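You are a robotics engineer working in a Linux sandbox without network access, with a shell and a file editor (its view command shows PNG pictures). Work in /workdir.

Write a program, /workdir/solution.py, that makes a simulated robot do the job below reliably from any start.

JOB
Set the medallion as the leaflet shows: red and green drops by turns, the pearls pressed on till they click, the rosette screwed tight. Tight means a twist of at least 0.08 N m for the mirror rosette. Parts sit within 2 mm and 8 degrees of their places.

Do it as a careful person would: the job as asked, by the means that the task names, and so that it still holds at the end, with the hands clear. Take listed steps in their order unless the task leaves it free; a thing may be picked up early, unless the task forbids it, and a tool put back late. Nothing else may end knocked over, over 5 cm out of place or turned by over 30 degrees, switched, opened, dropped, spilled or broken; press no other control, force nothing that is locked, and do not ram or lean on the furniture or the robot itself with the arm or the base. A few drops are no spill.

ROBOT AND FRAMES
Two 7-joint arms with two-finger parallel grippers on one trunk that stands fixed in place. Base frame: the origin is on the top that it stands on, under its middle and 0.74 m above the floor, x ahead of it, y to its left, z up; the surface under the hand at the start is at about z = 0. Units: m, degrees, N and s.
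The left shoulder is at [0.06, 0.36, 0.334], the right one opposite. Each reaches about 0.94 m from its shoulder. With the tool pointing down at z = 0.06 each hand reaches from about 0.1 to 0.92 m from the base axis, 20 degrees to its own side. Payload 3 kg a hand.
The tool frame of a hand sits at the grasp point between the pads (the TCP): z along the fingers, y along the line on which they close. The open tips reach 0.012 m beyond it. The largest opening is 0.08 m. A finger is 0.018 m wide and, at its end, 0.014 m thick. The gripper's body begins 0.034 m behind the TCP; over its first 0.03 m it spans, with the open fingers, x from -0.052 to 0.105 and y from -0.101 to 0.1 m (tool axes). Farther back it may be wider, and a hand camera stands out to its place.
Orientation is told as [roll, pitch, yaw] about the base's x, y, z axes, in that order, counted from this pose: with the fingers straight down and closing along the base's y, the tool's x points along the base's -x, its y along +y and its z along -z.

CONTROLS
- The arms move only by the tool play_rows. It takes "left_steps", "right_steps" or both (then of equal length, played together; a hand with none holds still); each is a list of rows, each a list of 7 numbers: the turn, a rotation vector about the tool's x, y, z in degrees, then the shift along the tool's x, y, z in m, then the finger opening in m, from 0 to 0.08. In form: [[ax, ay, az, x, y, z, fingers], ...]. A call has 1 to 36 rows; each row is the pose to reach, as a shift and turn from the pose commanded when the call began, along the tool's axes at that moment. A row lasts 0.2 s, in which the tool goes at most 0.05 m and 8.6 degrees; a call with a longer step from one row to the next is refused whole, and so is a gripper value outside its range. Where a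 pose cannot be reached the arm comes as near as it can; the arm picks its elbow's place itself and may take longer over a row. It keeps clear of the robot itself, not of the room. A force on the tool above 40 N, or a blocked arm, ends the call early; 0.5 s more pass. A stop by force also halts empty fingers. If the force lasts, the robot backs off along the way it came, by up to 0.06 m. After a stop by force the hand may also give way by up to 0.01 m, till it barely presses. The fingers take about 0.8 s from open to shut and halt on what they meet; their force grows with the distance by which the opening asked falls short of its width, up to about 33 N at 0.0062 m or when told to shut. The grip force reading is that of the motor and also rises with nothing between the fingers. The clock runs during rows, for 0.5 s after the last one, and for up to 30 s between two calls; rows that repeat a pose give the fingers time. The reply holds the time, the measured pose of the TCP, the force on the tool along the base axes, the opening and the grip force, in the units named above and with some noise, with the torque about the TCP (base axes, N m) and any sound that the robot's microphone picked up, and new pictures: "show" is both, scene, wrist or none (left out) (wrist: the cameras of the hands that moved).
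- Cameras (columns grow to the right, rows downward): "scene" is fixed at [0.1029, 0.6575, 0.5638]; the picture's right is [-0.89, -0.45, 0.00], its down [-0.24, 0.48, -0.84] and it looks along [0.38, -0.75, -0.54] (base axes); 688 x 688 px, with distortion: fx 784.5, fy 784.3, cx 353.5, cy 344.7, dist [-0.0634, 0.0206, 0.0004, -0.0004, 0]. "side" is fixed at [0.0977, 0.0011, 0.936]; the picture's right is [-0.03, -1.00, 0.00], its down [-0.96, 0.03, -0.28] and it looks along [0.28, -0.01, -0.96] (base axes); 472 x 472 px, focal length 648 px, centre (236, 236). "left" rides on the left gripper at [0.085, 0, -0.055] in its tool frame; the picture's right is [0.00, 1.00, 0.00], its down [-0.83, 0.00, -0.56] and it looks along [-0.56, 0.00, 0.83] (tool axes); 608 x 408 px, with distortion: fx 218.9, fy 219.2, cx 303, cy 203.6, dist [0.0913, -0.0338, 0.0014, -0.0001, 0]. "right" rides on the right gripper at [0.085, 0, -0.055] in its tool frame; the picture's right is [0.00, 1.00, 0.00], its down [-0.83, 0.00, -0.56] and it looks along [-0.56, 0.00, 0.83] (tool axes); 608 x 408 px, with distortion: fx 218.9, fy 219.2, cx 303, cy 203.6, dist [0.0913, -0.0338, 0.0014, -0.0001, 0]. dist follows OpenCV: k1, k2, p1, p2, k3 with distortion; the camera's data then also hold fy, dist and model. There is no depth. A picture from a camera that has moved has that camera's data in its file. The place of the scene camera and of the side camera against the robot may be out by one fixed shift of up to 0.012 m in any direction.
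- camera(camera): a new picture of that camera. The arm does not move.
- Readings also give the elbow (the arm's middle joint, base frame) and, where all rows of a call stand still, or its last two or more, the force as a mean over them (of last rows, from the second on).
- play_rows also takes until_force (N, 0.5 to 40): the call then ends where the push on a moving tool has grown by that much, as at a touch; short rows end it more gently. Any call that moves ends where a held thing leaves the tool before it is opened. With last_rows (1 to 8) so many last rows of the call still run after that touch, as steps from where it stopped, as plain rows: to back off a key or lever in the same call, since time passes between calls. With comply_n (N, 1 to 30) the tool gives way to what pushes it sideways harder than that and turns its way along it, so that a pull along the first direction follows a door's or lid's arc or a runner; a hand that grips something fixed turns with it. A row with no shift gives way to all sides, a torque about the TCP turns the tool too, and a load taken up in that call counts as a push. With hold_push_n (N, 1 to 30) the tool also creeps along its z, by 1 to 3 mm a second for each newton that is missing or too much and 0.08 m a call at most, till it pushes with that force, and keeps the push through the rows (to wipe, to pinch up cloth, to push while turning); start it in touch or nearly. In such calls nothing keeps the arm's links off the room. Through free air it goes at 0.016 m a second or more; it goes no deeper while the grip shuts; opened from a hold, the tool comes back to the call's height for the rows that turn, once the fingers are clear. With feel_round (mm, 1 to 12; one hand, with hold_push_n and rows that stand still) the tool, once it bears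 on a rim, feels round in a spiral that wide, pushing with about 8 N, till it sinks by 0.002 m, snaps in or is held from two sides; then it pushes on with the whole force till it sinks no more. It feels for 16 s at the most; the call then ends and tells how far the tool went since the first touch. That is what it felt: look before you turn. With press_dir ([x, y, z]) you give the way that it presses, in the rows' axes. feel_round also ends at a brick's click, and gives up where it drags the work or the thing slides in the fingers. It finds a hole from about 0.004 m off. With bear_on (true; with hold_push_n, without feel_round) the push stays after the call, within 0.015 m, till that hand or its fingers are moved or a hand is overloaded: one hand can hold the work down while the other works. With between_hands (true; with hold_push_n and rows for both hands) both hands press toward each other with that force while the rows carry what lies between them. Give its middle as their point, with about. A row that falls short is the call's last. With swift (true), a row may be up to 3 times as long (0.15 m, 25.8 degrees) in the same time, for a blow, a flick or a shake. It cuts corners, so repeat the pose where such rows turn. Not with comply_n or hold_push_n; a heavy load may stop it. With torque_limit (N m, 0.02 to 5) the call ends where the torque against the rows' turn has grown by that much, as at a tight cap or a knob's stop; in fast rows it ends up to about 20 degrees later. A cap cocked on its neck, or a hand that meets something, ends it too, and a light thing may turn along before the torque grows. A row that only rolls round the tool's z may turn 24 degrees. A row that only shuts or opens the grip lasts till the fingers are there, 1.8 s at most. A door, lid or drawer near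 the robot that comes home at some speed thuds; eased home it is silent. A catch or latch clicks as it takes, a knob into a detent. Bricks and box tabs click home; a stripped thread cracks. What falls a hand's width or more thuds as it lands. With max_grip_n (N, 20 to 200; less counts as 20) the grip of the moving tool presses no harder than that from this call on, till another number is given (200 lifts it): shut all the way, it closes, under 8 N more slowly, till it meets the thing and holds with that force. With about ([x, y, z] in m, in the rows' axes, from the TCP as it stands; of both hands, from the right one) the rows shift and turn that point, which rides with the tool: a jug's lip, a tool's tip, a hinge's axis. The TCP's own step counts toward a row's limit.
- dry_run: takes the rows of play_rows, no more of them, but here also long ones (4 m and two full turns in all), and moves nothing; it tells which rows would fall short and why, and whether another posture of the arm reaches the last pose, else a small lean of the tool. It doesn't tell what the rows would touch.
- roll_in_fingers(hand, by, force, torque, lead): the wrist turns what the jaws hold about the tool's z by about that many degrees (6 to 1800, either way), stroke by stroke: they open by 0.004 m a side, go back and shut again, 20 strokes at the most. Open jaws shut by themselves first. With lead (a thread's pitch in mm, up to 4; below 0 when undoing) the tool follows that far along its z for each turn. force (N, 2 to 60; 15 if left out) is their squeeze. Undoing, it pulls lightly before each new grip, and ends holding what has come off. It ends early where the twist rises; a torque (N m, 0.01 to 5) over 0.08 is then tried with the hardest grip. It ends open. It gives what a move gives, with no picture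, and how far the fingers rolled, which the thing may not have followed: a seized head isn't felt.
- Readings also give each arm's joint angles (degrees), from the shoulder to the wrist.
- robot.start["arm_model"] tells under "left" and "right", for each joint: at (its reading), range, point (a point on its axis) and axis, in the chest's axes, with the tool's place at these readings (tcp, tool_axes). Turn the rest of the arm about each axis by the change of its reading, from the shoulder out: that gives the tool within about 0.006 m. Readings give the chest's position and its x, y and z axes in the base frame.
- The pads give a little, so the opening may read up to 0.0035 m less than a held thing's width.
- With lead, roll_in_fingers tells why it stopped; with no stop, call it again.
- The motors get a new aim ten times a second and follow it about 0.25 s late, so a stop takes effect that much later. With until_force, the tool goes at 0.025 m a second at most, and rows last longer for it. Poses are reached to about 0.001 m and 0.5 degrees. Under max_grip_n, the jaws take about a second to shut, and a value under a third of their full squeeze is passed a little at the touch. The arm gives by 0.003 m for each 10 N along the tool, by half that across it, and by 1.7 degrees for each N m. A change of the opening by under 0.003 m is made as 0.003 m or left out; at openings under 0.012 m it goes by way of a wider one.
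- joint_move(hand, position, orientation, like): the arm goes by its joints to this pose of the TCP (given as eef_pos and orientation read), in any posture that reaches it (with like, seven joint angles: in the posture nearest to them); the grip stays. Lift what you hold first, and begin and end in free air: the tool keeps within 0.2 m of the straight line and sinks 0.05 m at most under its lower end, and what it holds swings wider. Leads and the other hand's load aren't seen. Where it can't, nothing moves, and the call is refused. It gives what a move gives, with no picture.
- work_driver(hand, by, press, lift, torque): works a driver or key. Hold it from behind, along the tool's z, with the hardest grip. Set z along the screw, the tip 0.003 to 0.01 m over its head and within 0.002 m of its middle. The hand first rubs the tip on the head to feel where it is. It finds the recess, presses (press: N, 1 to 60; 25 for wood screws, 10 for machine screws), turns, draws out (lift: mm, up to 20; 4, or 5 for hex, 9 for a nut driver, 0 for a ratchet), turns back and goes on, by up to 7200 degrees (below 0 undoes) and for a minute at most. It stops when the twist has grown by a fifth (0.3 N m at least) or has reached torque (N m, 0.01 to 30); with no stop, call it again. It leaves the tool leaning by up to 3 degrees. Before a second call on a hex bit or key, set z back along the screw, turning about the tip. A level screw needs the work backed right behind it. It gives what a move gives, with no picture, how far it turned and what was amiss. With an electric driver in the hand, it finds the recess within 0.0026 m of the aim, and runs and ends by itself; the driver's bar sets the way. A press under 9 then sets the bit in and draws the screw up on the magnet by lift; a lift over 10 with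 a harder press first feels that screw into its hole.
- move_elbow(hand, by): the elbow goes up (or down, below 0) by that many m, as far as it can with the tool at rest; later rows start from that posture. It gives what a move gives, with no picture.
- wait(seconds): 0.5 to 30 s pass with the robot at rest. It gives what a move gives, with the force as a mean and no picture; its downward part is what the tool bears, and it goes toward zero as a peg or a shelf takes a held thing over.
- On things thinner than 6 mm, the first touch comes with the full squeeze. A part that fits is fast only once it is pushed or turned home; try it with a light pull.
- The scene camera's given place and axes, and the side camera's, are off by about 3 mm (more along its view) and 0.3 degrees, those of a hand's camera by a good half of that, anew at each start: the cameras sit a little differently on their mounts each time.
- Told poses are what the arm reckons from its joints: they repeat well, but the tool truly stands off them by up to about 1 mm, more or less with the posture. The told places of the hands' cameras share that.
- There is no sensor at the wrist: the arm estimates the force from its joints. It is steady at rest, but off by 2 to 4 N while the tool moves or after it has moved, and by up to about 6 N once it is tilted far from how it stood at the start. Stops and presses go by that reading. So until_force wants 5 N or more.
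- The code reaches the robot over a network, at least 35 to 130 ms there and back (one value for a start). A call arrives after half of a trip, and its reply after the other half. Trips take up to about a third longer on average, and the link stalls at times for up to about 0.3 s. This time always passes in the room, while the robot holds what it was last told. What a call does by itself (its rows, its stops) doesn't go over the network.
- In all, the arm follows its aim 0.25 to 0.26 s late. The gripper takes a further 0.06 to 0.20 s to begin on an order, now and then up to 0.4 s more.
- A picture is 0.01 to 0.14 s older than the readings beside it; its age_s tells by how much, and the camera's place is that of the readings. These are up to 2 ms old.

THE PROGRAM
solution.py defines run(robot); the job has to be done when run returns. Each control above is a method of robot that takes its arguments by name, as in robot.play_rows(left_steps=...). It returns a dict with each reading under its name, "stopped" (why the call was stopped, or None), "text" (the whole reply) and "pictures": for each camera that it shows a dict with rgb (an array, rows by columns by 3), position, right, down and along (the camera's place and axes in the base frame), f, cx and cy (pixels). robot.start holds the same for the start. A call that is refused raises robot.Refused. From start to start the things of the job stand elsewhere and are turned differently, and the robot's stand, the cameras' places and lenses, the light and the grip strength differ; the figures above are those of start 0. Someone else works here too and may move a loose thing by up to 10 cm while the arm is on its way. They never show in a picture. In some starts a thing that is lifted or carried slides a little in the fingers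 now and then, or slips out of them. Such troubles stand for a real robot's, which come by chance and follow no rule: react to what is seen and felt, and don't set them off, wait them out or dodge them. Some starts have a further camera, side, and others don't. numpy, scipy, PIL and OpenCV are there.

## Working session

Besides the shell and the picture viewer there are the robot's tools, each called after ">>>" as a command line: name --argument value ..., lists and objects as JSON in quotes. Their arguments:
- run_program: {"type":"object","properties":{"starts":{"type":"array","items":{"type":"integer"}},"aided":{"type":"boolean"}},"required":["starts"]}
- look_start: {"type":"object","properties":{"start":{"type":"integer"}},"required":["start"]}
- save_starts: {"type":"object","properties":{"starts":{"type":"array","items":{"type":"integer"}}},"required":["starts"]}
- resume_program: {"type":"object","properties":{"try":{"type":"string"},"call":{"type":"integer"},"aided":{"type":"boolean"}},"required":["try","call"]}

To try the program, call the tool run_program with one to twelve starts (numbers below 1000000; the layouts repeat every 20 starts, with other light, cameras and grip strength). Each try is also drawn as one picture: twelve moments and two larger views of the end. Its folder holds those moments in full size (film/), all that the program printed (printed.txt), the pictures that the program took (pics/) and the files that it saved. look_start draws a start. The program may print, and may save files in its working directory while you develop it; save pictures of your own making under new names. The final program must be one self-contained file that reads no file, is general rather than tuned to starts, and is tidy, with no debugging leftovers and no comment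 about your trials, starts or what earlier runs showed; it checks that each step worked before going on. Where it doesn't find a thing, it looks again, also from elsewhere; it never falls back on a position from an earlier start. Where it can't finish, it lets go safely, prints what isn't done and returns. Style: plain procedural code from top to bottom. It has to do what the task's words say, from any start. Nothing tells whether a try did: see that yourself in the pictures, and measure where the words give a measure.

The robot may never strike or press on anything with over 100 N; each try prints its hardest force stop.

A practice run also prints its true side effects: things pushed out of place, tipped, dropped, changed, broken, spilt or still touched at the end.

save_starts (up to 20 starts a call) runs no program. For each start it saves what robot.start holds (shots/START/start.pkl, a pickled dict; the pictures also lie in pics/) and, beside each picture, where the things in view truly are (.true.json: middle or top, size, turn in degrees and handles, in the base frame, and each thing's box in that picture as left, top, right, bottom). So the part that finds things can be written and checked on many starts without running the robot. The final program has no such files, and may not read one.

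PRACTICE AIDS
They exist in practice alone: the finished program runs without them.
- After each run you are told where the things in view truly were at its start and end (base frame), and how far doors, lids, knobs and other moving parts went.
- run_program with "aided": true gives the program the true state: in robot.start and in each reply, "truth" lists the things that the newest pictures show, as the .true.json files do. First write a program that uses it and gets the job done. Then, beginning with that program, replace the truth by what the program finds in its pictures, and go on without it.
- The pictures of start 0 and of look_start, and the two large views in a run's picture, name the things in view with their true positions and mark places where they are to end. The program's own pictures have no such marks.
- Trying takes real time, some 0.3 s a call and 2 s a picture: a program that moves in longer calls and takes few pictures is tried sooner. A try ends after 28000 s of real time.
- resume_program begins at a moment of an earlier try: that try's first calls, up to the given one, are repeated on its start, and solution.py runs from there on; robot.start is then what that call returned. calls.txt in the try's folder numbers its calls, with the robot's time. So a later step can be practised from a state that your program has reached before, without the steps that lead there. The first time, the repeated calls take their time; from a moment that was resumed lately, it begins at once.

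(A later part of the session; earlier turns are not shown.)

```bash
        return "short" not in S.robot.dry_run(**{S.hand + "_steps": rows_for(S.hand, rows, S.opening[S.hand])})["text"]
    except S.robot.Refused:
        return False


def travel(p, R, opening=None, **options):
    """Take the working hand and what it holds over everything to a pose."""
    opening = S.opening[S.hand] if opening is None else opening
    points = hand_points(max(opening, S.reply[S.hand + "_width"]))
    if S.held is not None:
        points = np.vstack([points, placed(SHAPES[S.held.kind].hull, *S.held.in_hand)])
    rows = route(measured(S.hand), (p, R), points, np.maximum(widened(room_map(), 6 * MM), 0.04))
    return play(rows + rows[-1:], opening, **options)


def park():
    """Put the working hand high and aside."""
    place = np.array([0.38, SIDE[S.hand] * 0.5, 0.35])
    if not travel(place, tool_axes(0)):
        shift(UP * 0.05)
        S.reply = S.robot.joint_move(hand=S.hand, position=list(map(float, place)), orientation=[0.0, 0.0, 0.0])


def use(hand):
    if hand != S.hand:
        park()
        S.hand = hand


def look_from(p, R, opening=None):
    """The working hand's picture from this pose, or from as near to it as the hand gets."""
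    if not travel(p, R, opening, show="wrist"):
        play([measured(S.hand)] * 2, show="wrist")
    return make_view(S.hand)
E
cat > src/8_grasp.py <<'E'


# ---------------------------------------------------------------- choosing grips

TILTS = lattice([0, -12, 12, -24, 24, 35, 45], [0, -10, 10, -20, 20])
SETTING_TILTS = lattice(np.arange(-25, 46, 5), [0, -7, 7, -15, 15])


def roomiest(options, heights, reachable):
    """The best of the options (arrays p, R, opening, width, cost) at which the hand has room and that is in reach."""
    maps = [(widened(heights, margin * MM), saving) for margin, saving in ((0, 20), (1, 4), (2, 1.3), (3, 0.4), (5, 0.3))]
    order, costs = np.argsort(options.cost), np.full(len(options.cost), np.inf)
    for first in range(0, len(order), 300):
        batch = order[first:first + 300]
        if options.cost[batch[0]] > min(np.sort(costs)[:20].max(), costs.min() + 2, 15):
            break
        costs[batch] = options.cost[batch] + 26
        for grown, saving in maps:
            p, R = options.p[batch], options.R[batch]
            points = placed(hand_points(options.opening[batch]), p, R)
            room = np.minimum.reduce([headroom(grown, points), headroom(grown, points - 0.02 * R[:, None, :, 2]),
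                                      headroom(grown, placed(hand_points(options.width[batch]), p, R))])
            batch = batch[room > 0.4 * MM]
            costs[batch] -= saving
    for _ in range(6):
        best = costs.argmin()
        if costs[best] > 15:
            return None
        choice = SimpleNamespace(**{name: values[best] for name, values in vars(options).items()})
        choice.cost = costs[best]
        if reachable(choice):
            return choice
        costs[np.einsum("ij,nij->n", choice.R, options.R) > 2.9] = np.inf
    return None


def backed_off(pose, distance=0.03):
    return pose.p - distance * pose.R[:, 2], pose.R


def hand_for(part_pose, in_hand):
    """The hand's pose that puts what it holds at this pose."""
    R = part_pose[1] @ np.swapaxes(in_hand[1], -1, -2)
    return part_pose[0] - np.einsum("...ij,...j->...i", R, in_hand[0]), R


def setting_grip(part):
    """A grip from straight above with which an upright part can go to an open seat, or None."""
    shape, yaw = SHAPES[part.kind], bearing(part.R[:, 0])
    seats = [seat for seat in S.seats if seat.kind == part.kind and not seat.filled]
    if part.R[2, 2] < 0.999 or part.doubtful or not seats:
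        return None
    drop = part.kind in ("red", "green")
    aside, depths = ([0, -2, 2], [8, 9.5]) if part.kind == "pearl" else ([0], [10])
    yaws, x, z, gap, seat = lattice([yaw, yaw + 180] if drop else np.arange(0, 360, 5), aside, depths, [5, 3], range(len(seats) if drop else 1)).T
    R = tool_axes(yaws)
    p = part.p + part.R @ shape.hold_middles[0] - (x[:, None] * R[..., 0] + z[:, None] * R[..., 2]) * MM
    width = np.full(len(p), np.ptp(shape.hull[:, 1]))
    cost = strain(S.hand, p, R) + abs(x) / 4 + (z - depths[0]) / 3 + (5 - gap) / 8
    ends = np.array([seat_pose(seats[int(k)])[0] for k in seat]) + 0.02 * UP
    end_axes = tool_axes(yaws - yaw + [bearing(seat_pose(seats[int(k)])[1][:, 0]) for k in seat])
    cost += strain(S.hand, ends, end_axes) * drop
    options = SimpleNamespace(p=p, R=R, width=width, opening=width + 2 * gap * MM, cost=cost, end=ends, end_axes=end_axes,
                              seat=[seats[int(k)] for k in seat])
    return roomiest(options, room_map(part), lambda grip: in_reach((grip.p, grip.R), *[(grip.end, grip.end_axes)] * drop))


def uprighting(kind, axes_in_hand):
    """For each way of holding a part: the hand's pitch and roll that set it down most nearly upright, and their cost."""
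    axes = tool_axes(0, *SETTING_TILTS.T) @ axes_in_hand[:, None]
    tilt = angle_between(axes[..., 2], UP)
    cost = np.interp(tilt, [0, 15, 35, 180], [0, 0.2, 2, 9]) + (abs(SETTING_TILTS) / [120, 40]).sum(1)
    if kind in ("red", "green"):
        cost += 6 * np.maximum(abs(axes[..., 2, 0]) - 0.4, 0)
    return SETTING_TILTS[cost.argmin(1)], cost.min(1)


def moving_grip(part):
    """Any grip with which the part can be taken elsewhere, best one that lets it be set upright; or None."""
    shape = SHAPES[part.kind]
    yaws, tilt = lattice(np.arange(0, 360, 5), range(len(TILTS))).T
    tilt = TILTS[tilt.astype(int)]
    R = tool_axes(yaws, *tilt.T)
    lines = shape.hold_lines @ part.R.T
    hold = abs(R[..., 1] @ lines.T).argmax(1)
    line = lines[hold] * np.sign(np.sum(lines[hold] * R[..., 1], 1))[:, None]
    askew = angle_between(line, R[..., 1])
    R, tilt, hold, line, askew = [values[askew < 28] for values in (R, tilt, hold, line, askew)]

    loose = R.swapaxes(1, 2) @ part.R
    gripped = R.swapaxes(1, 2) @ turn(swing(line, R[..., 1])) @ part.R
    setting_tilt, cost = uprighting(part.kind, gripped)
    cost += (askew / 14) ** 2 + (abs(tilt) / [120, 30]).sum(1) + (abs(shape.hold_lines[hold, 2]) > 0.99)
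    corners = shape.hull - shape.hold_middles[hold, None]
    span = np.einsum("nj,nkj->nk", loose[:, 1], corners)
    width = np.ptp(np.einsum("nj,nkj->nk", gripped[:, 1], corners), axis=1)
    setting = tool_axes(0, *setting_tilt.T)
    below = -np.einsum("nj,nkj->nk", (setting @ gripped)[:, 2], corners).min(1)
    tips = -np.einsum("nj,nkj->nk", setting[:, 2], hand_points(width)[:, HAND_SKIN[:, 2] > 0.011]).min(1)

    n, x, z, gap = lattice(range(len(R)), [0, -2.5, 2.5, -5, 5], [4, 6, 8, 10], [4, 2.5]).T
    n, inside = n.astype(int), np.column_stack([x, 0 * x, z]) * MM
    offset = inside - np.outer(span.max(1) + span.min(1), [0, 0.5, 0])[n]
    p = part.p + shape.hold_middles[hold[n]] @ part.R.T - np.einsum("nij,nj->ni", R[n], offset)
    fall = np.maximum(tips[n] + np.sum(setting[n, 2] * inside, 1) + MM - below[n], 0)
    cost = cost[n] + strain(S.hand, p, R[n]) + (x / 4.5) ** 2 + np.maximum(z - 7, 0) / 4 + (4 - gap) / 5 + fall / 0.003
    options = SimpleNamespace(p=p, R=R[n], width=width[n], opening=np.ptp(span, axis=1)[n] + 2 * gap * MM, cost=cost,
                              part_axes=gripped[n], part_place=inside - np.einsum("nij,nj->ni", gripped[n], shape.hold_middles[hold[n]]),
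                              seat=[None] * len(n))
    return roomiest(options, room_map(part), lambda grip: in_reach((grip.p, grip.R)))


def spare_pose(part):
    """A pose for the hand that sets the held part down on free felt, as upright as may be; or None."""
    tilt = uprighting(part.kind, part.in_hand[1][None])[0][0]
    heights = room_map()
    space = cv2.distanceTransform((abs(heights - BOARD_TOP) < MM).astype(np.uint8), cv2.DIST_L2, 5)[::6, ::6] * MM
    spots = MAP_GRID[::6, ::6].reshape(-1, 2)
    worth = np.minimum(space.ravel(), 0.045) / 0.008 - np.maximum(spots[:, 0] - S.board.p[0] - 0.03, 0) / 0.04
    worth -= abs(np.linalg.norm(spots - SHOULDER[S.hand], axis=1) - 0.45) / 0.15 + np.linalg.norm(spots - part.p[:2], axis=1) / 0.5
    best = np.argsort(-worth * (space.ravel() > 0.012) + 99 * (space.ravel() <= 0.012))[:120:4]
    n, yaws = lattice(best, np.arange(0, 360, 15)).T
    n, R = n.astype(int), tool_axes(yaws, *tilt)
    width = np.full(len(n), S.reply[S.hand + "_width"])
    lowest = min(placed(placed(SHAPES[part.kind].hull, *part.in_hand), np.zeros(3), R[0])[:, 2].min(),
                 (hand_points(width[0] + 8 * MM) @ R[0, 2]).min() - MM)
    p = np.column_stack([spots[n] - (R @ part.in_hand[0])[:, :2], np.full(len(n), BOARD_TOP - lowest)])
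    cost = worth.max() - worth[n] + strain(S.hand, p, R)
    seats = [seat for seat in S.seats if seat.kind == part.kind and not seat.filled]
    if seats and part.kind in ("red", "green"):
        cost += angle_between((R @ part.in_hand[1])[..., 0], seat_pose(seats[0])[1][:, 0]) / 200
    options = SimpleNamespace(p=p, R=R, width=width, opening=width + 8 * MM, cost=cost)
    return roomiest(options, heights, lambda pose: in_reach((pose.p, pose.R)))
E
cat > src/9_job.py <<'E'


# ---------------------------------------------------------------- looking about

def loose_part(found, score=1.0):
    return SimpleNamespace(kind=found.kind, p=found.p, R=found.R, doubtful=False, score=score)


def sweep(x, ys, height):
    """Pictures of the working hand's side of the table, from the outside in."""
    side = SIDE[S.hand]
    R = tool_axes(-side * 90, 14)
    return [look_from(np.array([x, side * y, height]) - R @ LENS, R, 0.0) for y in ys]


def calibrate():
    """Find the frame exactly, and how the working hand's camera sits, from pictures all round it."""
    turns = [tool_axes(-SIDE[S.hand] * yaw) for yaw in (10, 85, 160, 235)]
    return fit_frame([look_from(S.frame.p + UP * 0.046 - R[:, 0] * 0.03, R, 0.03) for R in turns], calibrate=True)


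def survey():
    """Look over the whole table with both hands, each time from elsewhere, and list what lies there."""
    x, ys, height = SWEEPS[S.surveys % len(SWEEPS)]
    S.surveys += 1
    views = []
    for hand in sorted(SIDE, key=lambda hand: hand != S.hand):
        use(hand)
        views += sweep(x, ys, height)
        refind_frame(views)
        if not S.mount[hand].any() and S.frame is not None and calibrate() < 0.6:
            S.mount[hand] = np.zeros(6)
    if S.frame is None:
        return
    for view in views:
        place_camera(view)
    map_fixtures(views)
    S.parts = []
    for spot in coloured_spots(views):
        nearest = sorted(views, key=lambda view: -view_weight(view, spot[None])[0])[:3]
        found = identify([view for view in nearest if view_weight(view, spot[None])[0] > 0] or nearest, spot)
        if found is not None and is_new(found):
            S.parts.append(loose_part(found))
    for spot, score in round_spots(views):
        found = SimpleNamespace(kind="pearl", p=spot, R=np.eye(3))
        if is_new(found):
            S.parts.append(loose_part(found, score))
    print("survey", S.frame.p, [(q.kind, (q.p * 1e3).round().tolist(), round(float(angle_between(q.R[:, 2], UP))), round(float(q.score), 2)) for q in S.parts])


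def is_new(found, without=None):
    """Whether this isn't a part that is set or listed already."""
    known = [part.p for part in S.parts if part is not without] + [seat_pose(seat)[0] for seat in S.seats if seat.filled]
    return all(np.linalg.norm(found.p - p) > 9 * MM for p in known)


def refind_frame(views):
    """Take the frame's place from these pictures if it isn't where it was; its seats keep their order."""
    before, S.frame = S.frame, None
    found = find_frame(views)
    if found is not None and before is not None:
        yaw = bearing(before.R[:, 0])
        found.R = turn(UP * (yaw + wrap(6 * (bearing(found.R[:, 0]) - yaw)) / 6))
        if np.linalg.norm(found.p - before.p) < 4 * MM and np.linalg.norm(turn_between(found.R, before.R)) < 5:
            found = None
    S.frame = found or before


def look_round(target, avoid=None):
    """Three close pictures of a place from different sides, and the hand's yaw for them."""
    lenses = np.array([[0.015, 0.06, -0.095], [0.015, -0.06, -0.095], [0.085, 0, -0.095]])
    yaws = np.arange(-180, 180, 15.0)
    R = np.repeat(tool_axes(yaws)[:, None], 3, 1)
    p = target + np.einsum("nkij,kj->nki", R, lenses - LENS)
    heights = room_map()
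    lift = np.maximum(10 * MM - headroom(widened(heights, 6 * MM), placed(hand_points(0.04), p, R)), 0)
    p = p + lift[..., None] * UP
    rays = target + unit(p + R @ LENS - target)[..., None, :] * np.arange(0.025, 0.1, 0.004)[:, None]
    cost = np.sum(lift / 0.02 + strain(S.hand, p, R) + 2 * (headroom(heights, rays) < 0), 1)
    here, axes = measured(S.hand)
    cost += abs(wrist_twist(S.hand, target, yaws) - wrist_twist(S.hand, here, lean_and_yaw(axes)[1])) / 300
    if avoid is not None:
        cost += 10 * (abs(wrap(yaws - avoid)) < 100)
    best = cost.argmin()
    return [look_from(place, R[best, 0], 0.04) for place in p[best]], yaws[best]


def inspect(part):
    """Look closely at a listed part and put its entry right. Gives the pictures, or None if it isn't there."""
    views, yaw = look_round(part.p)
    found = search_pearl(views, part.p) if part.kind == "pearl" else identify(views, part.p)
    if found is None or not is_new(found, part):
        return None
    part.doubtful = False
    if part.kind == "pearl":
        hole, evidence = hole_direction(views, found.p)
        if evidence > 0.25 or getattr(part, "refused", False):
            views += look_round(found.p, yaw)[0]
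            found = search_pearl(views, found.p) or found
            hole, evidence = hole_direction(views, found.p)
            on_felt = (abs((found.p - S.board.p) @ S.board.R)[:2] < [0.1, 0.22]).all()
            if evidence > (0.5 if on_felt else 1.0):
                found.R = turn(swing(-UP, hole))
            part.doubtful = not on_felt
        print("  hole", evidence, angle_between(-hole, UP), found.score, found.ring)
    part.kind, part.p, part.R = found.kind, found.p, found.R
    print("  seen", part.kind, part.p * 1e3, "tilt", angle_between(part.R[:, 2], UP), "yaw", bearing(part.R[:, 0]), getattr(found, "area", 0))
    return views


def shows(view, kind, p, R):
    """Whether the picture shows such a part at this pose."""
    if kind == "pearl":
        return ring_score(view, p + lattice(*[[-MM, 0, MM]] * 3)).max() > 0.15
    return colour_score([view], kind, p[None], R[None])[0] > 20


# ---------------------------------------------------------------- taking and setting

def holding():
    return S.reply[S.hand + "_width"] > 5 * MM


def fit_in_hand(view):
    """Put right by the picture where the held part sits. Gives how far that moved it, and how well it fits."""
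    part = S.held
    part.p, part.R = before = held_pose()
    quality = fit_outline([view], part, np.zeros(MAP_SHAPE), [0.3 * MM, 0.3 * MM, 0.1 * MM, 1e-6, 1e-6, 0.05])
    p, R = measured(S.hand)
    part.in_hand = R.T @ (part.p - p), R.T @ part.R
    print("    in hand", part.in_hand[0] * 1e3, "moved", R.T @ (part.p - before[0]) * 1e3, turn_between(before[1], part.R), round(quality, 2))
    return np.linalg.norm(part.p - before[0]), quality


def take(part, grip):
    """Grip the part. False if the hand comes away empty."""
    view = look_from(*backed_off(grip), grip.opening)
    if not shows(view, part.kind, part.p, part.R):
        print("  not shown")
        return False
    if not (move(*backed_off(grip, 0.014), 4 * MM, until_force=7) and move(*backed_off(grip, 0.005), 3 * MM, until_force=7)):
        print("  descent stopped")
        move(*backed_off(grip))
        return False
    move(grip.p, grip.R, 1.5 * MM, until_force=7)
    p, R = measured(S.hand)
    width = set_fingers(0.0, show="wrist" if grip.seat else "none")
    print("  grip", R.T @ (p - grip.p) * 1e3, "width", width, grip.width)
    if not holding():
        set_fingers(grip.opening)
        move(*backed_off(grip))
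        return False
    S.held = part
    if grip.seat:
        middle = part.p + part.R @ SHAPES[part.kind].hold_middles[0]
        part.in_hand = R.T @ (part.p - p) - [0, R[:, 1] @ (middle - p), 0], R.T @ part.R
        moved, quality = fit_in_hand(make_view(S.hand))
        if moved > 2 * MM or not -3.5 * MM < width - grip.width < 1.2 * MM:
            grip.seat = None
    else:
        part.in_hand = grip.part_place - R.T @ (p - grip.p), grip.part_axes
    shift(UP * 0.015, 5 * MM)
    return True


def let_go(gap):
    """Open the fingers by this much on each side and draw them off."""
    part = S.held
    part.p, part.R = held_pose()
    set_fingers(S.reply[S.hand + "_width"] + 2 * gap)
    S.held = None
    shift(-0.02 * measured(S.hand)[1][:, 2], 5 * MM)


def put_down():
    """Set the held part on free felt."""
    pose = spare_pose(S.held)
    if pose is None:
        print("  no spare pose")
    elif travel(pose.p + UP * 0.012, pose.R) and holding():
        move(pose.p - UP * 1.5 * MM, pose.R, 1.5 * MM, until_force=5)
        print("  down", (measured(S.hand)[0] - pose.p) * 1e3, pose.p * 1e3, S.reply[S.hand + "_orientation"], "tilt", angle_between(held_pose()[1][:, 2], UP))
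    if holding() and held_pose()[0][2] > 0.035:
        shift(-UP * held_pose()[0][2], 3 * MM, until_force=5)
    let_go(4 * MM)


def pose_over(seat):
    """The hand's pose at which the held part is home in the seat."""
    p, R = seat_pose(seat)
    place, axes = S.held.in_hand
    if seat.kind in ("red", "green"):
        return hand_for((p, R), (place, axes))
    R = tool_axes(seat.yaw)
    return p - R @ place, R


def choose_seat(kind):
    """The open seat for a pearl or the rosette that the hand reaches most easily, its fingers along the frame's rim."""
    seats = [(seat, bearing(seat_pose(seat)[1][:, 0]) + flip) for seat in S.seats if seat.kind == kind and not seat.filled
             for flip in ((0, 180) if kind == "pearl" else range(0, 360, 15))]
    seat, seat.yaw = min(seats, key=lambda choice: strain(S.hand, seat_pose(choice[0])[0], tool_axes(choice[1])))
    return seat


def lower_into(seat):
    """Bring the held part into its seat as far as it goes freely. False if it won't go in."""
    entry, rest = ENTRY[seat.kind]
    p, R = pose_over(seat)
    view = look_from(p + UP * 0.02, R)
    if not holding():
        return False
    moved, quality = fit_in_hand(view)
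    before = S.frame.p
    fit = fit_frame([view])
    print("  frame", round(fit, 2), (S.frame.p - before) * 1e3, bearing(S.frame.R[:, 0]))
    if fit < 0.5:
        S.frame_lost = True
        return False
    if moved > 1.2 * MM:
        print("  slipped")
        return False
    p, R = pose_over(seat)
    for offset in [np.zeros(3)] + [R @ heading(a) * 1.6 * MM for a in (0, 180, 90, 270)] + [R @ heading(a) * 2.5 * MM for a in (45, 225, 135, 315)]:
        errors = []
        for height in (entry + 6 * MM, entry + 3.5 * MM, entry + 1.2 * MM):
            move(p + offset + UP * height, R, 3 * MM, until_force=6)
            errors.append(((measured(S.hand)[0] - p - offset - UP * height) @ R * 1e3).round(1).tolist())
        move(p + offset + UP * (rest - 1.5 * MM), R, 1 * MM, until_force=5)
        height = measured(S.hand)[0][2] - p[2]
        print("  lowered", errors, ((measured(S.hand)[0] - p - offset) @ R * 1e3).round(1), "height", round(height * 1e3, 1), S.reply[S.hand + "_force"])
        if not holding():
            return False
        if height < (entry + rest) / 2 - 0.3 * MM:
            return True
        shift(UP * 7 * MM)
    return False


def press_pearl(seat):
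    """Press the pearl on its pin with the shut fingertips till it clicks."""
    top = seat_pose(seat)[0] + UP * (PEARL_RADIUS + 0.012)
    R = tool_axes(seat.yaw)
    move(top + UP * 0.012, R)
    set_fingers(0.0)
    move(top + UP * 0.006, R)
    light = S.reply[S.hand + "_force"][2]
    move(top - UP * 2 * MM, R, 1 * MM, until_force=5)
    clicked = "click" in S.reply["text"]
    for _ in range(14):
        print("    press", ((measured(S.hand)[0] - top) * 1e3).round(1), S.reply[S.hand + "_force"])
        if clicked or abs(S.reply[S.hand + "_force"][2] - light) > 32 or measured(S.hand)[0][2] < top[2] - 3 * MM:
            break
        shift(-UP * 1.3 * MM)
        clicked = "click" in S.reply["text"]
    shift(UP * 0.025, 5 * MM)
    return clicked


def screw_rosette():
    """Turn the rosette on till the twist rises."""
    for _ in range(5):
        S.reply = S.robot.roll_in_fingers(hand=S.hand, by=540, force=20, torque=0.12, lead=0.8)
        print("  rolled", measured(S.hand)[0] * 1e3, S.reply[S.hand + "_orientation"])
        if "rose to the torque" in S.reply["text"]:
            return True
    return False


def sits_home(views, seat):
    """Whether the pictures show the right part level and home in the seat."""
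    p, R = seat_pose(seat)
    part = SimpleNamespace(kind=seat.kind, p=p, R=R)
    seat.filled = False
    quality = fit_outline(views, part, room_map(), [3 * MM] * 3 + [1e-6 if seat.kind == "pearl" else 0.1] * 3)
    seat.filled = True
    seen = [shows(view, seat.kind, part.p, part.R) for view in views]
    print("  home?", seat.kind, seat.angle, ((part.p - p) @ R * 1e3).round(1), turn_between(R, part.R).round(), round(quality, 2), seen)
    return np.linalg.norm(part.p - p) < 2 * MM and np.linalg.norm(turn_between(R, part.R)[:2]) < 10 and np.mean(seen) > 0.5


def check_seats(seats):
    """Look at the frame; a part that isn't home is listed as loose."""
    views = look_round(np.mean([seat_pose(seat)[0] for seat in seats], 0))[0]
    print("  frame", fit_frame(views), S.frame.p * 1e3, bearing(S.frame.R[:, 0]))
    for seat in seats:
        if not sits_home(views, seat):
            seat.filled = False
            p, R = seat_pose(seat)
            S.parts.append(loose_part(SimpleNamespace(kind=seat.kind, p=p, R=R)))


def set_part(seat):
    """Set the held part. False if it is still in the hand or was lost on the way."""
    part = S.held
    if part.kind not in ("red", "green"):
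        seat = choose_seat(part.kind)
    if not lower_into(seat):
        part.refused = True
        return False
    S.parts.remove(part)
    seat.filled = True
    if part.kind == "rosette":
        seat.fast = screw_rosette()
        S.opening[S.hand] = S.reply[S.hand + "_width"]
        S.held = None
        shift(UP * 0.03, 5 * MM)
    else:
        let_go(2.3 * MM if part.kind != "pearl" else 3.5 * MM)
        seat.fast = part.kind != "pearl" or press_pearl(seat)
    check_seats([seat])
    return True


def arm_for(part):
    """The arm that reaches the part best, rather the one at work; after failures, the other one too."""
    def trouble(hand):
        distance = np.linalg.norm(part.p[:2] - SHOULDER[hand])
        return max(abs(distance - 0.5) - 0.15, 0) / 0.05 + 0.3 * (hand != S.hand)
    arms = sorted(SIDE, key=trouble)
    return arms[failures_at(part) % 3 == 2 and trouble(arms[1]) < 3]


def failures_at(part):
    return sum(np.linalg.norm(part.p - place) < 0.02 for place in S.failures)


def advance(part):
    """Take a part one step on: into its seat, or to where it lies better. False if nothing came of it."""
    kind = part.kind
    use(arm_for(part))
    print("==", S.reply["t"], S.hand, kind, part.p * 1e3)
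    if inspect(part) is None:
        print("  not there")
        S.parts.remove(part)
        return False
    grip = setting_grip(part) if part.kind == S.step else None
    if grip is None or grip.cost > 2:
        other = moving_grip(part)
        print("  costs", grip and grip.cost, other and other.cost)
        if grip is None or (other is not None and other.cost + 1.5 < grip.cost):
            grip = other
    if grip is None:
        print("  no grip")
        return False
    print("  plan", bool(grip.seat), round(grip.cost, 2), grip.p * 1e3, Rotation.from_matrix(grip.R @ FINGERS_DOWN).as_euler("xyz", degrees=True), grip.opening)
    if not take(part, grip):
        return False
    if not (grip.seat and set_part(grip.seat)):
        if holding():
            put_down()
        else:
            print("  lost")
            let_go(0.01)
    return True


# ---------------------------------------------------------------- the job

SWEEPS = [(0.37, (0.40, 0.27, 0.14, 0.01), 0.24), (0.30, (0.42, 0.32, 0.22, 0.12, 0.02), 0.2), (0.42, (0.44, 0.34, 0.24, 0.14, 0.04), 0.22)]
ENTRY = {"red": (0.004, 0.0), "green": (0.004, 0.0), "pearl": (0.008, 0.003), "rosette": (0.008, 0.0027)}


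def leaflet_seats():
    """The seats in the leaflet's order; seen from above, it has a red drop on the right and a green one on the left."""
    plan = [("red", SEAT_RADIUS, (-90, 30, 150)), ("green", SEAT_RADIUS, (90, -30, -150)),
            ("pearl", PIN_RADIUS, range(0, 360, 60)), ("rosette", 0, [0])]
    return [SimpleNamespace(kind=kind, radius=radius, angle=angle, filled=False, fast=False)
            for kind, radius, angles in plan for angle in angles]


def next_part():
    """The likeliest loose part for the step at hand. A drop that lies face down may be of either colour."""
    parts = [part for part in S.parts if part.kind == S.step and failures_at(part) < (6 if part.score > 0.3 else 2)]
    if not parts and S.step in ("red", "green"):
        parts = [part for part in S.parts if part.kind in ("red", "green") and part.R[2, 2] < -0.5 and failures_at(part) < 6]
    return min(parts, default=None, key=lambda part: failures_at(part) + (arm_for(part) != S.hand) * 0.5 - 2 * min(part.score, 0.3) / 0.3)


def do_job():
    for _ in range(70):
        open_seats = [seat for seat in S.seats if not seat.filled]
        if not open_seats:
            check_seats(S.seats)
            if all(seat.filled for seat in S.seats):
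                return
            continue
        S.step = open_seats[0].kind
        part = None if S.frame_lost else next_part()
        if part is None:
            if S.surveys >= 5:
                return
            S.frame_lost = False
            survey()
        else:
            place = part.p
            if not advance(part):
                S.failures.append(place)


def run(robot):
    S.robot, S.reply, S.rng = robot, robot.start, np.random.default_rng(0)
    S.opening = {hand: robot.start[hand + "_width"] for hand in SIDE}
    S.mount = {hand: np.zeros(6) for hand in SIDE}
    S.fixtures, S.frame, S.frame_lost = np.zeros(MAP_SHAPE, np.float32), None, False
    S.seats, S.parts, S.held, S.failures, S.surveys = leaflet_seats(), [], None, [], 0
    S.hand = "left"
    use("right")
    do_job()
    park()
    print("END", S.reply["t"], [(seat.kind, seat.filled, seat.fast) for seat in S.seats if not (seat.filled and seat.fast)])
E
cat > dev/main.py <<'E'
import traceback as _tb
np.set_printoptions(precision=1,suppress=True,linewidth=200)
_run=run
def run(robot):
    try: _run(_Spy(robot))
    except Exception: print(_tb.format_exc())
    finally:
        _dump(); _bi.print('\n'.join(l for l in _OUT if l.startswith(('END','Traceback')))[-600:])
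E
cat > dev/build.sh <<'E'
cd /workdir; cat src/*.py dev/hook.py dev/main.py > solution.py; python -c "import solution"
E
python - <<'E'
s=open('/workdir/dev/env.py').read()
s=s.replace("S.held=None; S.frame=None;","S.held=None; S.frame=None; S.seats=leaflet_seats();")
open('/workdir/dev/env.py','w').write(s)
E
cd dev; cat > t9.py <<'E'
from env import *
def in_reach(*a): return True
for run in R8:
    V=setup8(run); map_fixtures(V); T=sh.things(run); t=time.time()
    for spot in coloured_spots(V):
        nearest = sorted(V, key=lambda view: -view_weight(view, spot[None])[0])[:3]
        f=identify([view for view in nearest if view_weight(view, spot[None])[0] > 0] or nearest, spot)
        if f is not None and is_new(f): S.parts.append(loose_part(f))
    for spot,score in round_spots(V):
        f=SimpleNamespace(kind='pearl',p=spot,R=np.eye(3))
        if is_new(f) and score>0.14: S.parts.append(loose_part(f,score))
    print(run,time.time()-t); S.failures=[]; S.hand='right'
    C=np.array([t['centre'] for t in T])
    for q in S.parts:
        S.hand=arm_for(q); k=np.linalg.norm(C-q.p,axis=1).argmin(); t=time.time(); g=setting_grip(q); t1=time.time()
        s=f"{q.kind} {T[k]['name'][:4]} {q.p*1e3} e{np.linalg.norm(C[k]-q.p)*1e3:.0f} t{angle_between(q.R[:,2],UP):.0f}/{T[k]['tilt']} {S.hand} direct {g and round(g.cost,2)} {t1-t:.1f}s"
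        if g is None or g.cost>2:
            m=moving_grip(q); s+=f" move {m and round(m.cost,2)} {time.time()-t1:.1f}s"
            if m:
                s+=f" {Rotation.from_matrix(m.R @ FINGERS_DOWN).as_euler('xyz', degrees=True)} {m.part_place*1e3} w{m.width*1e3:.0f}"
                q.in_hand=m.part_place,m.part_axes; S.held=q; S.reply={S.hand+'_width':m.width}; t=time.time(); o=spare_pose(q); S.held=None
                s+=f" -> {o.p*1e3} {Rotation.from_matrix(o.R @ FINGERS_DOWN).as_euler('xyz', degrees=True)} tilt {angle_between((o.R@m.part_axes)[:,2],UP):.0f} c{o.cost:.1f} {time.time()-t:.1f}s"
        if 'move' in s or q.kind!='pearl': print('  ',s)
E
python t9.py
```

```text
008_start20 8.332778215408325Traceback (most recent call last):
  File "/workdir/src/4_motion.py", line 99, in in_reach
    return "short" not in S.robot.dry_run(**{S.hand + "_steps": rows_for(S.hand, rows, S.opening[S.hand])})["text"]
                          ^^^^^^^
AttributeError: 'types.SimpleNamespace' object has no attribute 'robot'

During handling of the above exception, another exception occurred:

Traceback (most recent call last):
  File "/workdir/dev/t9.py", line 18, in <module>
    m=moving_grip(q); s+=f" move {m and round(m.cost,2)} {time.time()-t1:.1f}s"
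  File "/workdir/src/8_grasp.py", line 110, in moving_grip
    return roomiest(options, room_map(part), lambda grip: in_reach((grip.p, grip.R)))
  File "/workdir/src/8_grasp.py", line 31, in roomiest
    if reachable(choice):
       ~~~~~~~~~^^^^^^^^
  File "/workdir/src/8_grasp.py", line 110, in <lambda>
    return roomiest(options, room_map(part), lambda grip: in_reach((grip.p, grip.R)))
                                                          ~~~~~~~~^^^^^^^^^^^^^^^^^^
  File "/workdir/src/4_motion.py", line 100, in in_reach
    except S.robot.Refused:
           ^^^^^^^
AttributeError: 'types.SimpleNamespace' object has no attribute 'robot'
```

```bash
cd /workdir/dev; sed -i 's/^def in_reach(\*a): return True/import env; env.in_reach=lambda *a: True/' t9.py; python t9.py
```

```text
008_start20 9.18436050415039
   red red  [363.68  80.55  16.46] e2 t0/0 right direct None 0.0s move 0.34 0.2s [  0.   0. 160.] [0.  0.  7.5] w28 -> [282.  42.  24.] [  0.   0. 180.] tilt 0 c0.1 0.2s
   red red  [480.34 258.69   6.21] e1 t0/0 left direct None 0.0s move 0.96 0.3s [   0.   12. -115.] [-2.4   0.    7.51] w28 -> [304.98  60.27  24.57] [  0.  10. -15.] tilt 2 c0.3 0.2s
   red red  [ 480.19 -186.39    9.4 ] e4 t59/39 right direct None 0.0s move None 2.8s
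   green gree [ 374.24 -246.09   16.59] e1 t0/0 right direct 0.32 0.0s
   green gree [235.65 152.65  16.39] e2 t0/0 right direct 0.18 0.0s
   green gree [489.11   4.41   5.79] e2 t0/0 right direct None 0.0s move None 6.9s
   rosette mirr [ 490.53 -130.11    3.52] e12 t70/62 right direct None 0.0s move 3.53 1.7s [0. 0. 5.] [5.18 0.   9.86] w36 -> [282.    42.52  35.94] [ -0. -25.  90.] tilt 45 c0.1 0.2s
   rosette red  [ 673.16 -303.07    1.43] e224 t148/39 right direct None 0.0s move None 8.5s
   pearl half [226. -77.   6.] e2 t0/82 left direct 2.6 0.2s move 2.08 5.8s [  0.   0. 180.] [5. 0. 8.] w15 -> [279.5   37.67  24.13] [   0.    0. -120.] tilt 5 c0.0 0.2s
008_start21 7.630303621292114
   red red  [410.12 202.78  16.38] e1 t0/0 right direct 0.15 0.0s
   red red  [473.94 -43.04  16.05] e2 t0/0 right direct 1.05 0.0s
   red red  [223.3  -19.59   9.18] e3 t32/28 right direct None 0.0s move 0.72 0.2s [   0.    0. -175.] [5.19 0.   5.93] w17 -> [280.9   88.09  25.68] [   0.  -25. -120.] tilt 7 c0.4 0.2s
   green gree [463.78 -96.98  15.81] e1 t0/0 right direct 0.87 0.0s
   green gree [ 324.02 -243.15   11.63] e2 t35/27 left direct None 0.0s move 1.03 0.2s [-10.   0. -90.] [ 5.13 -0.    5.77] w17 -> [292.9  -88.09  25.82] [  0. -25. 120.] tilt 9 c0.4 0.2s
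   green gree [500.19  52.64   4.77] e3 t94/90 left direct None 0.0s move None 4.8s
   rosette mirr [ 471.16 -146.06   21.08] e1 t0/0 left direct 0.23 0.1s
   pearl reel [502. 346.   6.] e55 t0/0 left direct None 0.2s move None 13.4s
008_start29 7.127358436584473
   red red  [ 402.57 -241.65   16.56] e1 t0/0 right direct 0.48 0.0s
   red red  [ 299.71 -156.7    16.06] e1 t0/0 left direct 0.1 0.0s
   red red  [467.51  94.81  15.97] e1 t0/0 left direct None 0.0s move 0.46 0.2s [  0.   0. -25.] [0.  0.  7.5] w28 -> [396. 126.  24.] [  0.   0. 180.] tilt 0 c0.2 0.2s
   green gree [ 450.2  -241.42   16.44] e1 t0/0 right direct 0.27 0.0s
   green gree [ 369.63 -333.54    6.29] e1 t0/0 right direct 0.8 0.0s
   green gree [ 482.97 -104.68    9.91] e3 t41/36 right direct None 0.0s move 1.68 0.3s [0. 0. 0.] [ 7.33 -0.    3.19] w17 -> [283.37  47.12  25.74] [ -0. -25.  75.] tilt 16 c0.2 0.2s
   rosette mirr [ 410.93 -182.96   22.1 ] e2 t0/0 right direct 0.0 0.1s
008_start34 7.228500127792358
   red red  [ 465.57 -145.3    15.88] e2 t0/0 right direct None 0.0s move 3.8 2.4s [ 0.  0. 10.] [-8. -0.  7.] w17 -> [306.  -50.   23.5] [ 0.  0. 90.] tilt 0 c0.1 0.2s
   red red  [355.74 351.49   6.49] e2 t0/0 left direct None 0.0s move 1.98 0.3s [-0. 12. 55.] [-2.4   0.    7.51] w28 -> [281.09 -41.47  24.57] [  0.  10. -30.] tilt 2 c0.4 0.2s
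   red red  [513.04 116.44   3.56] e4 t99/90 left direct None 0.0s move None 4.3s
   green gree [ 239.76 -153.45   15.86] e1 t0/0 left direct 0.28 0.0s
   green gree [ 469.04 -112.84   15.78] e1 t0/0 left direct None 0.0s move 3.96 2.7s [   0.   24. -170.] [-10.43  -0.     6.68] w17 -> [282.   -34.48  27.24] [  0.  20. -90.] tilt 4 c0.1 0.2s
   green gree [ 381.19 -158.71   16.28] e1 t0/0 left direct 0.1 0.0s
   pearl reel [500.5 394.    6. ] e57 t0/0 left direct None 0.1s move None 11.6s
   pearl reel [481. 406.   6.] e62 t0/0 left direct None 0.1s move None 10.9s
008_start37 7.529027700424194
   red red  [441.16 111.54  16.06] e1 t0/0 right direct 0.21 0.0s
   red red  [299.6  124.5   15.99] e2 t0/0 right direct 0.12 0.0s
   red red  [ 398.19 -214.9    16.59] e1 t0/0 right direct 0.25 0.0s
   green gree [251.54  90.68  16.42] e1 t0/0 right direct 0.27 0.0s
   green gree [ 465.26 -238.     16.26] e1 t0/0 right direct None 0.0s move 0.39 0.2s [ 0.  0. 30.] [0.  0.  7.5] w28 -> [282.  42.  24.] [ 0.  0. 30.] tilt 0 c0.4 0.2s
   rosette mirr [ 515.89 -128.2    17.6 ] e3 t126/143 right direct None 0.0s move 10.87 5.1s [  0.  35. 175.] [ 1.05 -0.    4.69] w36 -> [279.13  44.87  33.37] [  0.  45. 135.] tilt 120 c0.0 0.2s
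   green gree [493.53  51.5    4.99] e3 t132/90 right direct None 0.0s move 6.86 0.6s [ 0.  0. -5.] [-0.37  0.    8.34] w28 -> [278.66  40.07  25.94] [ -0. -25.  30.] tilt 107 c0.4 0.1s
```

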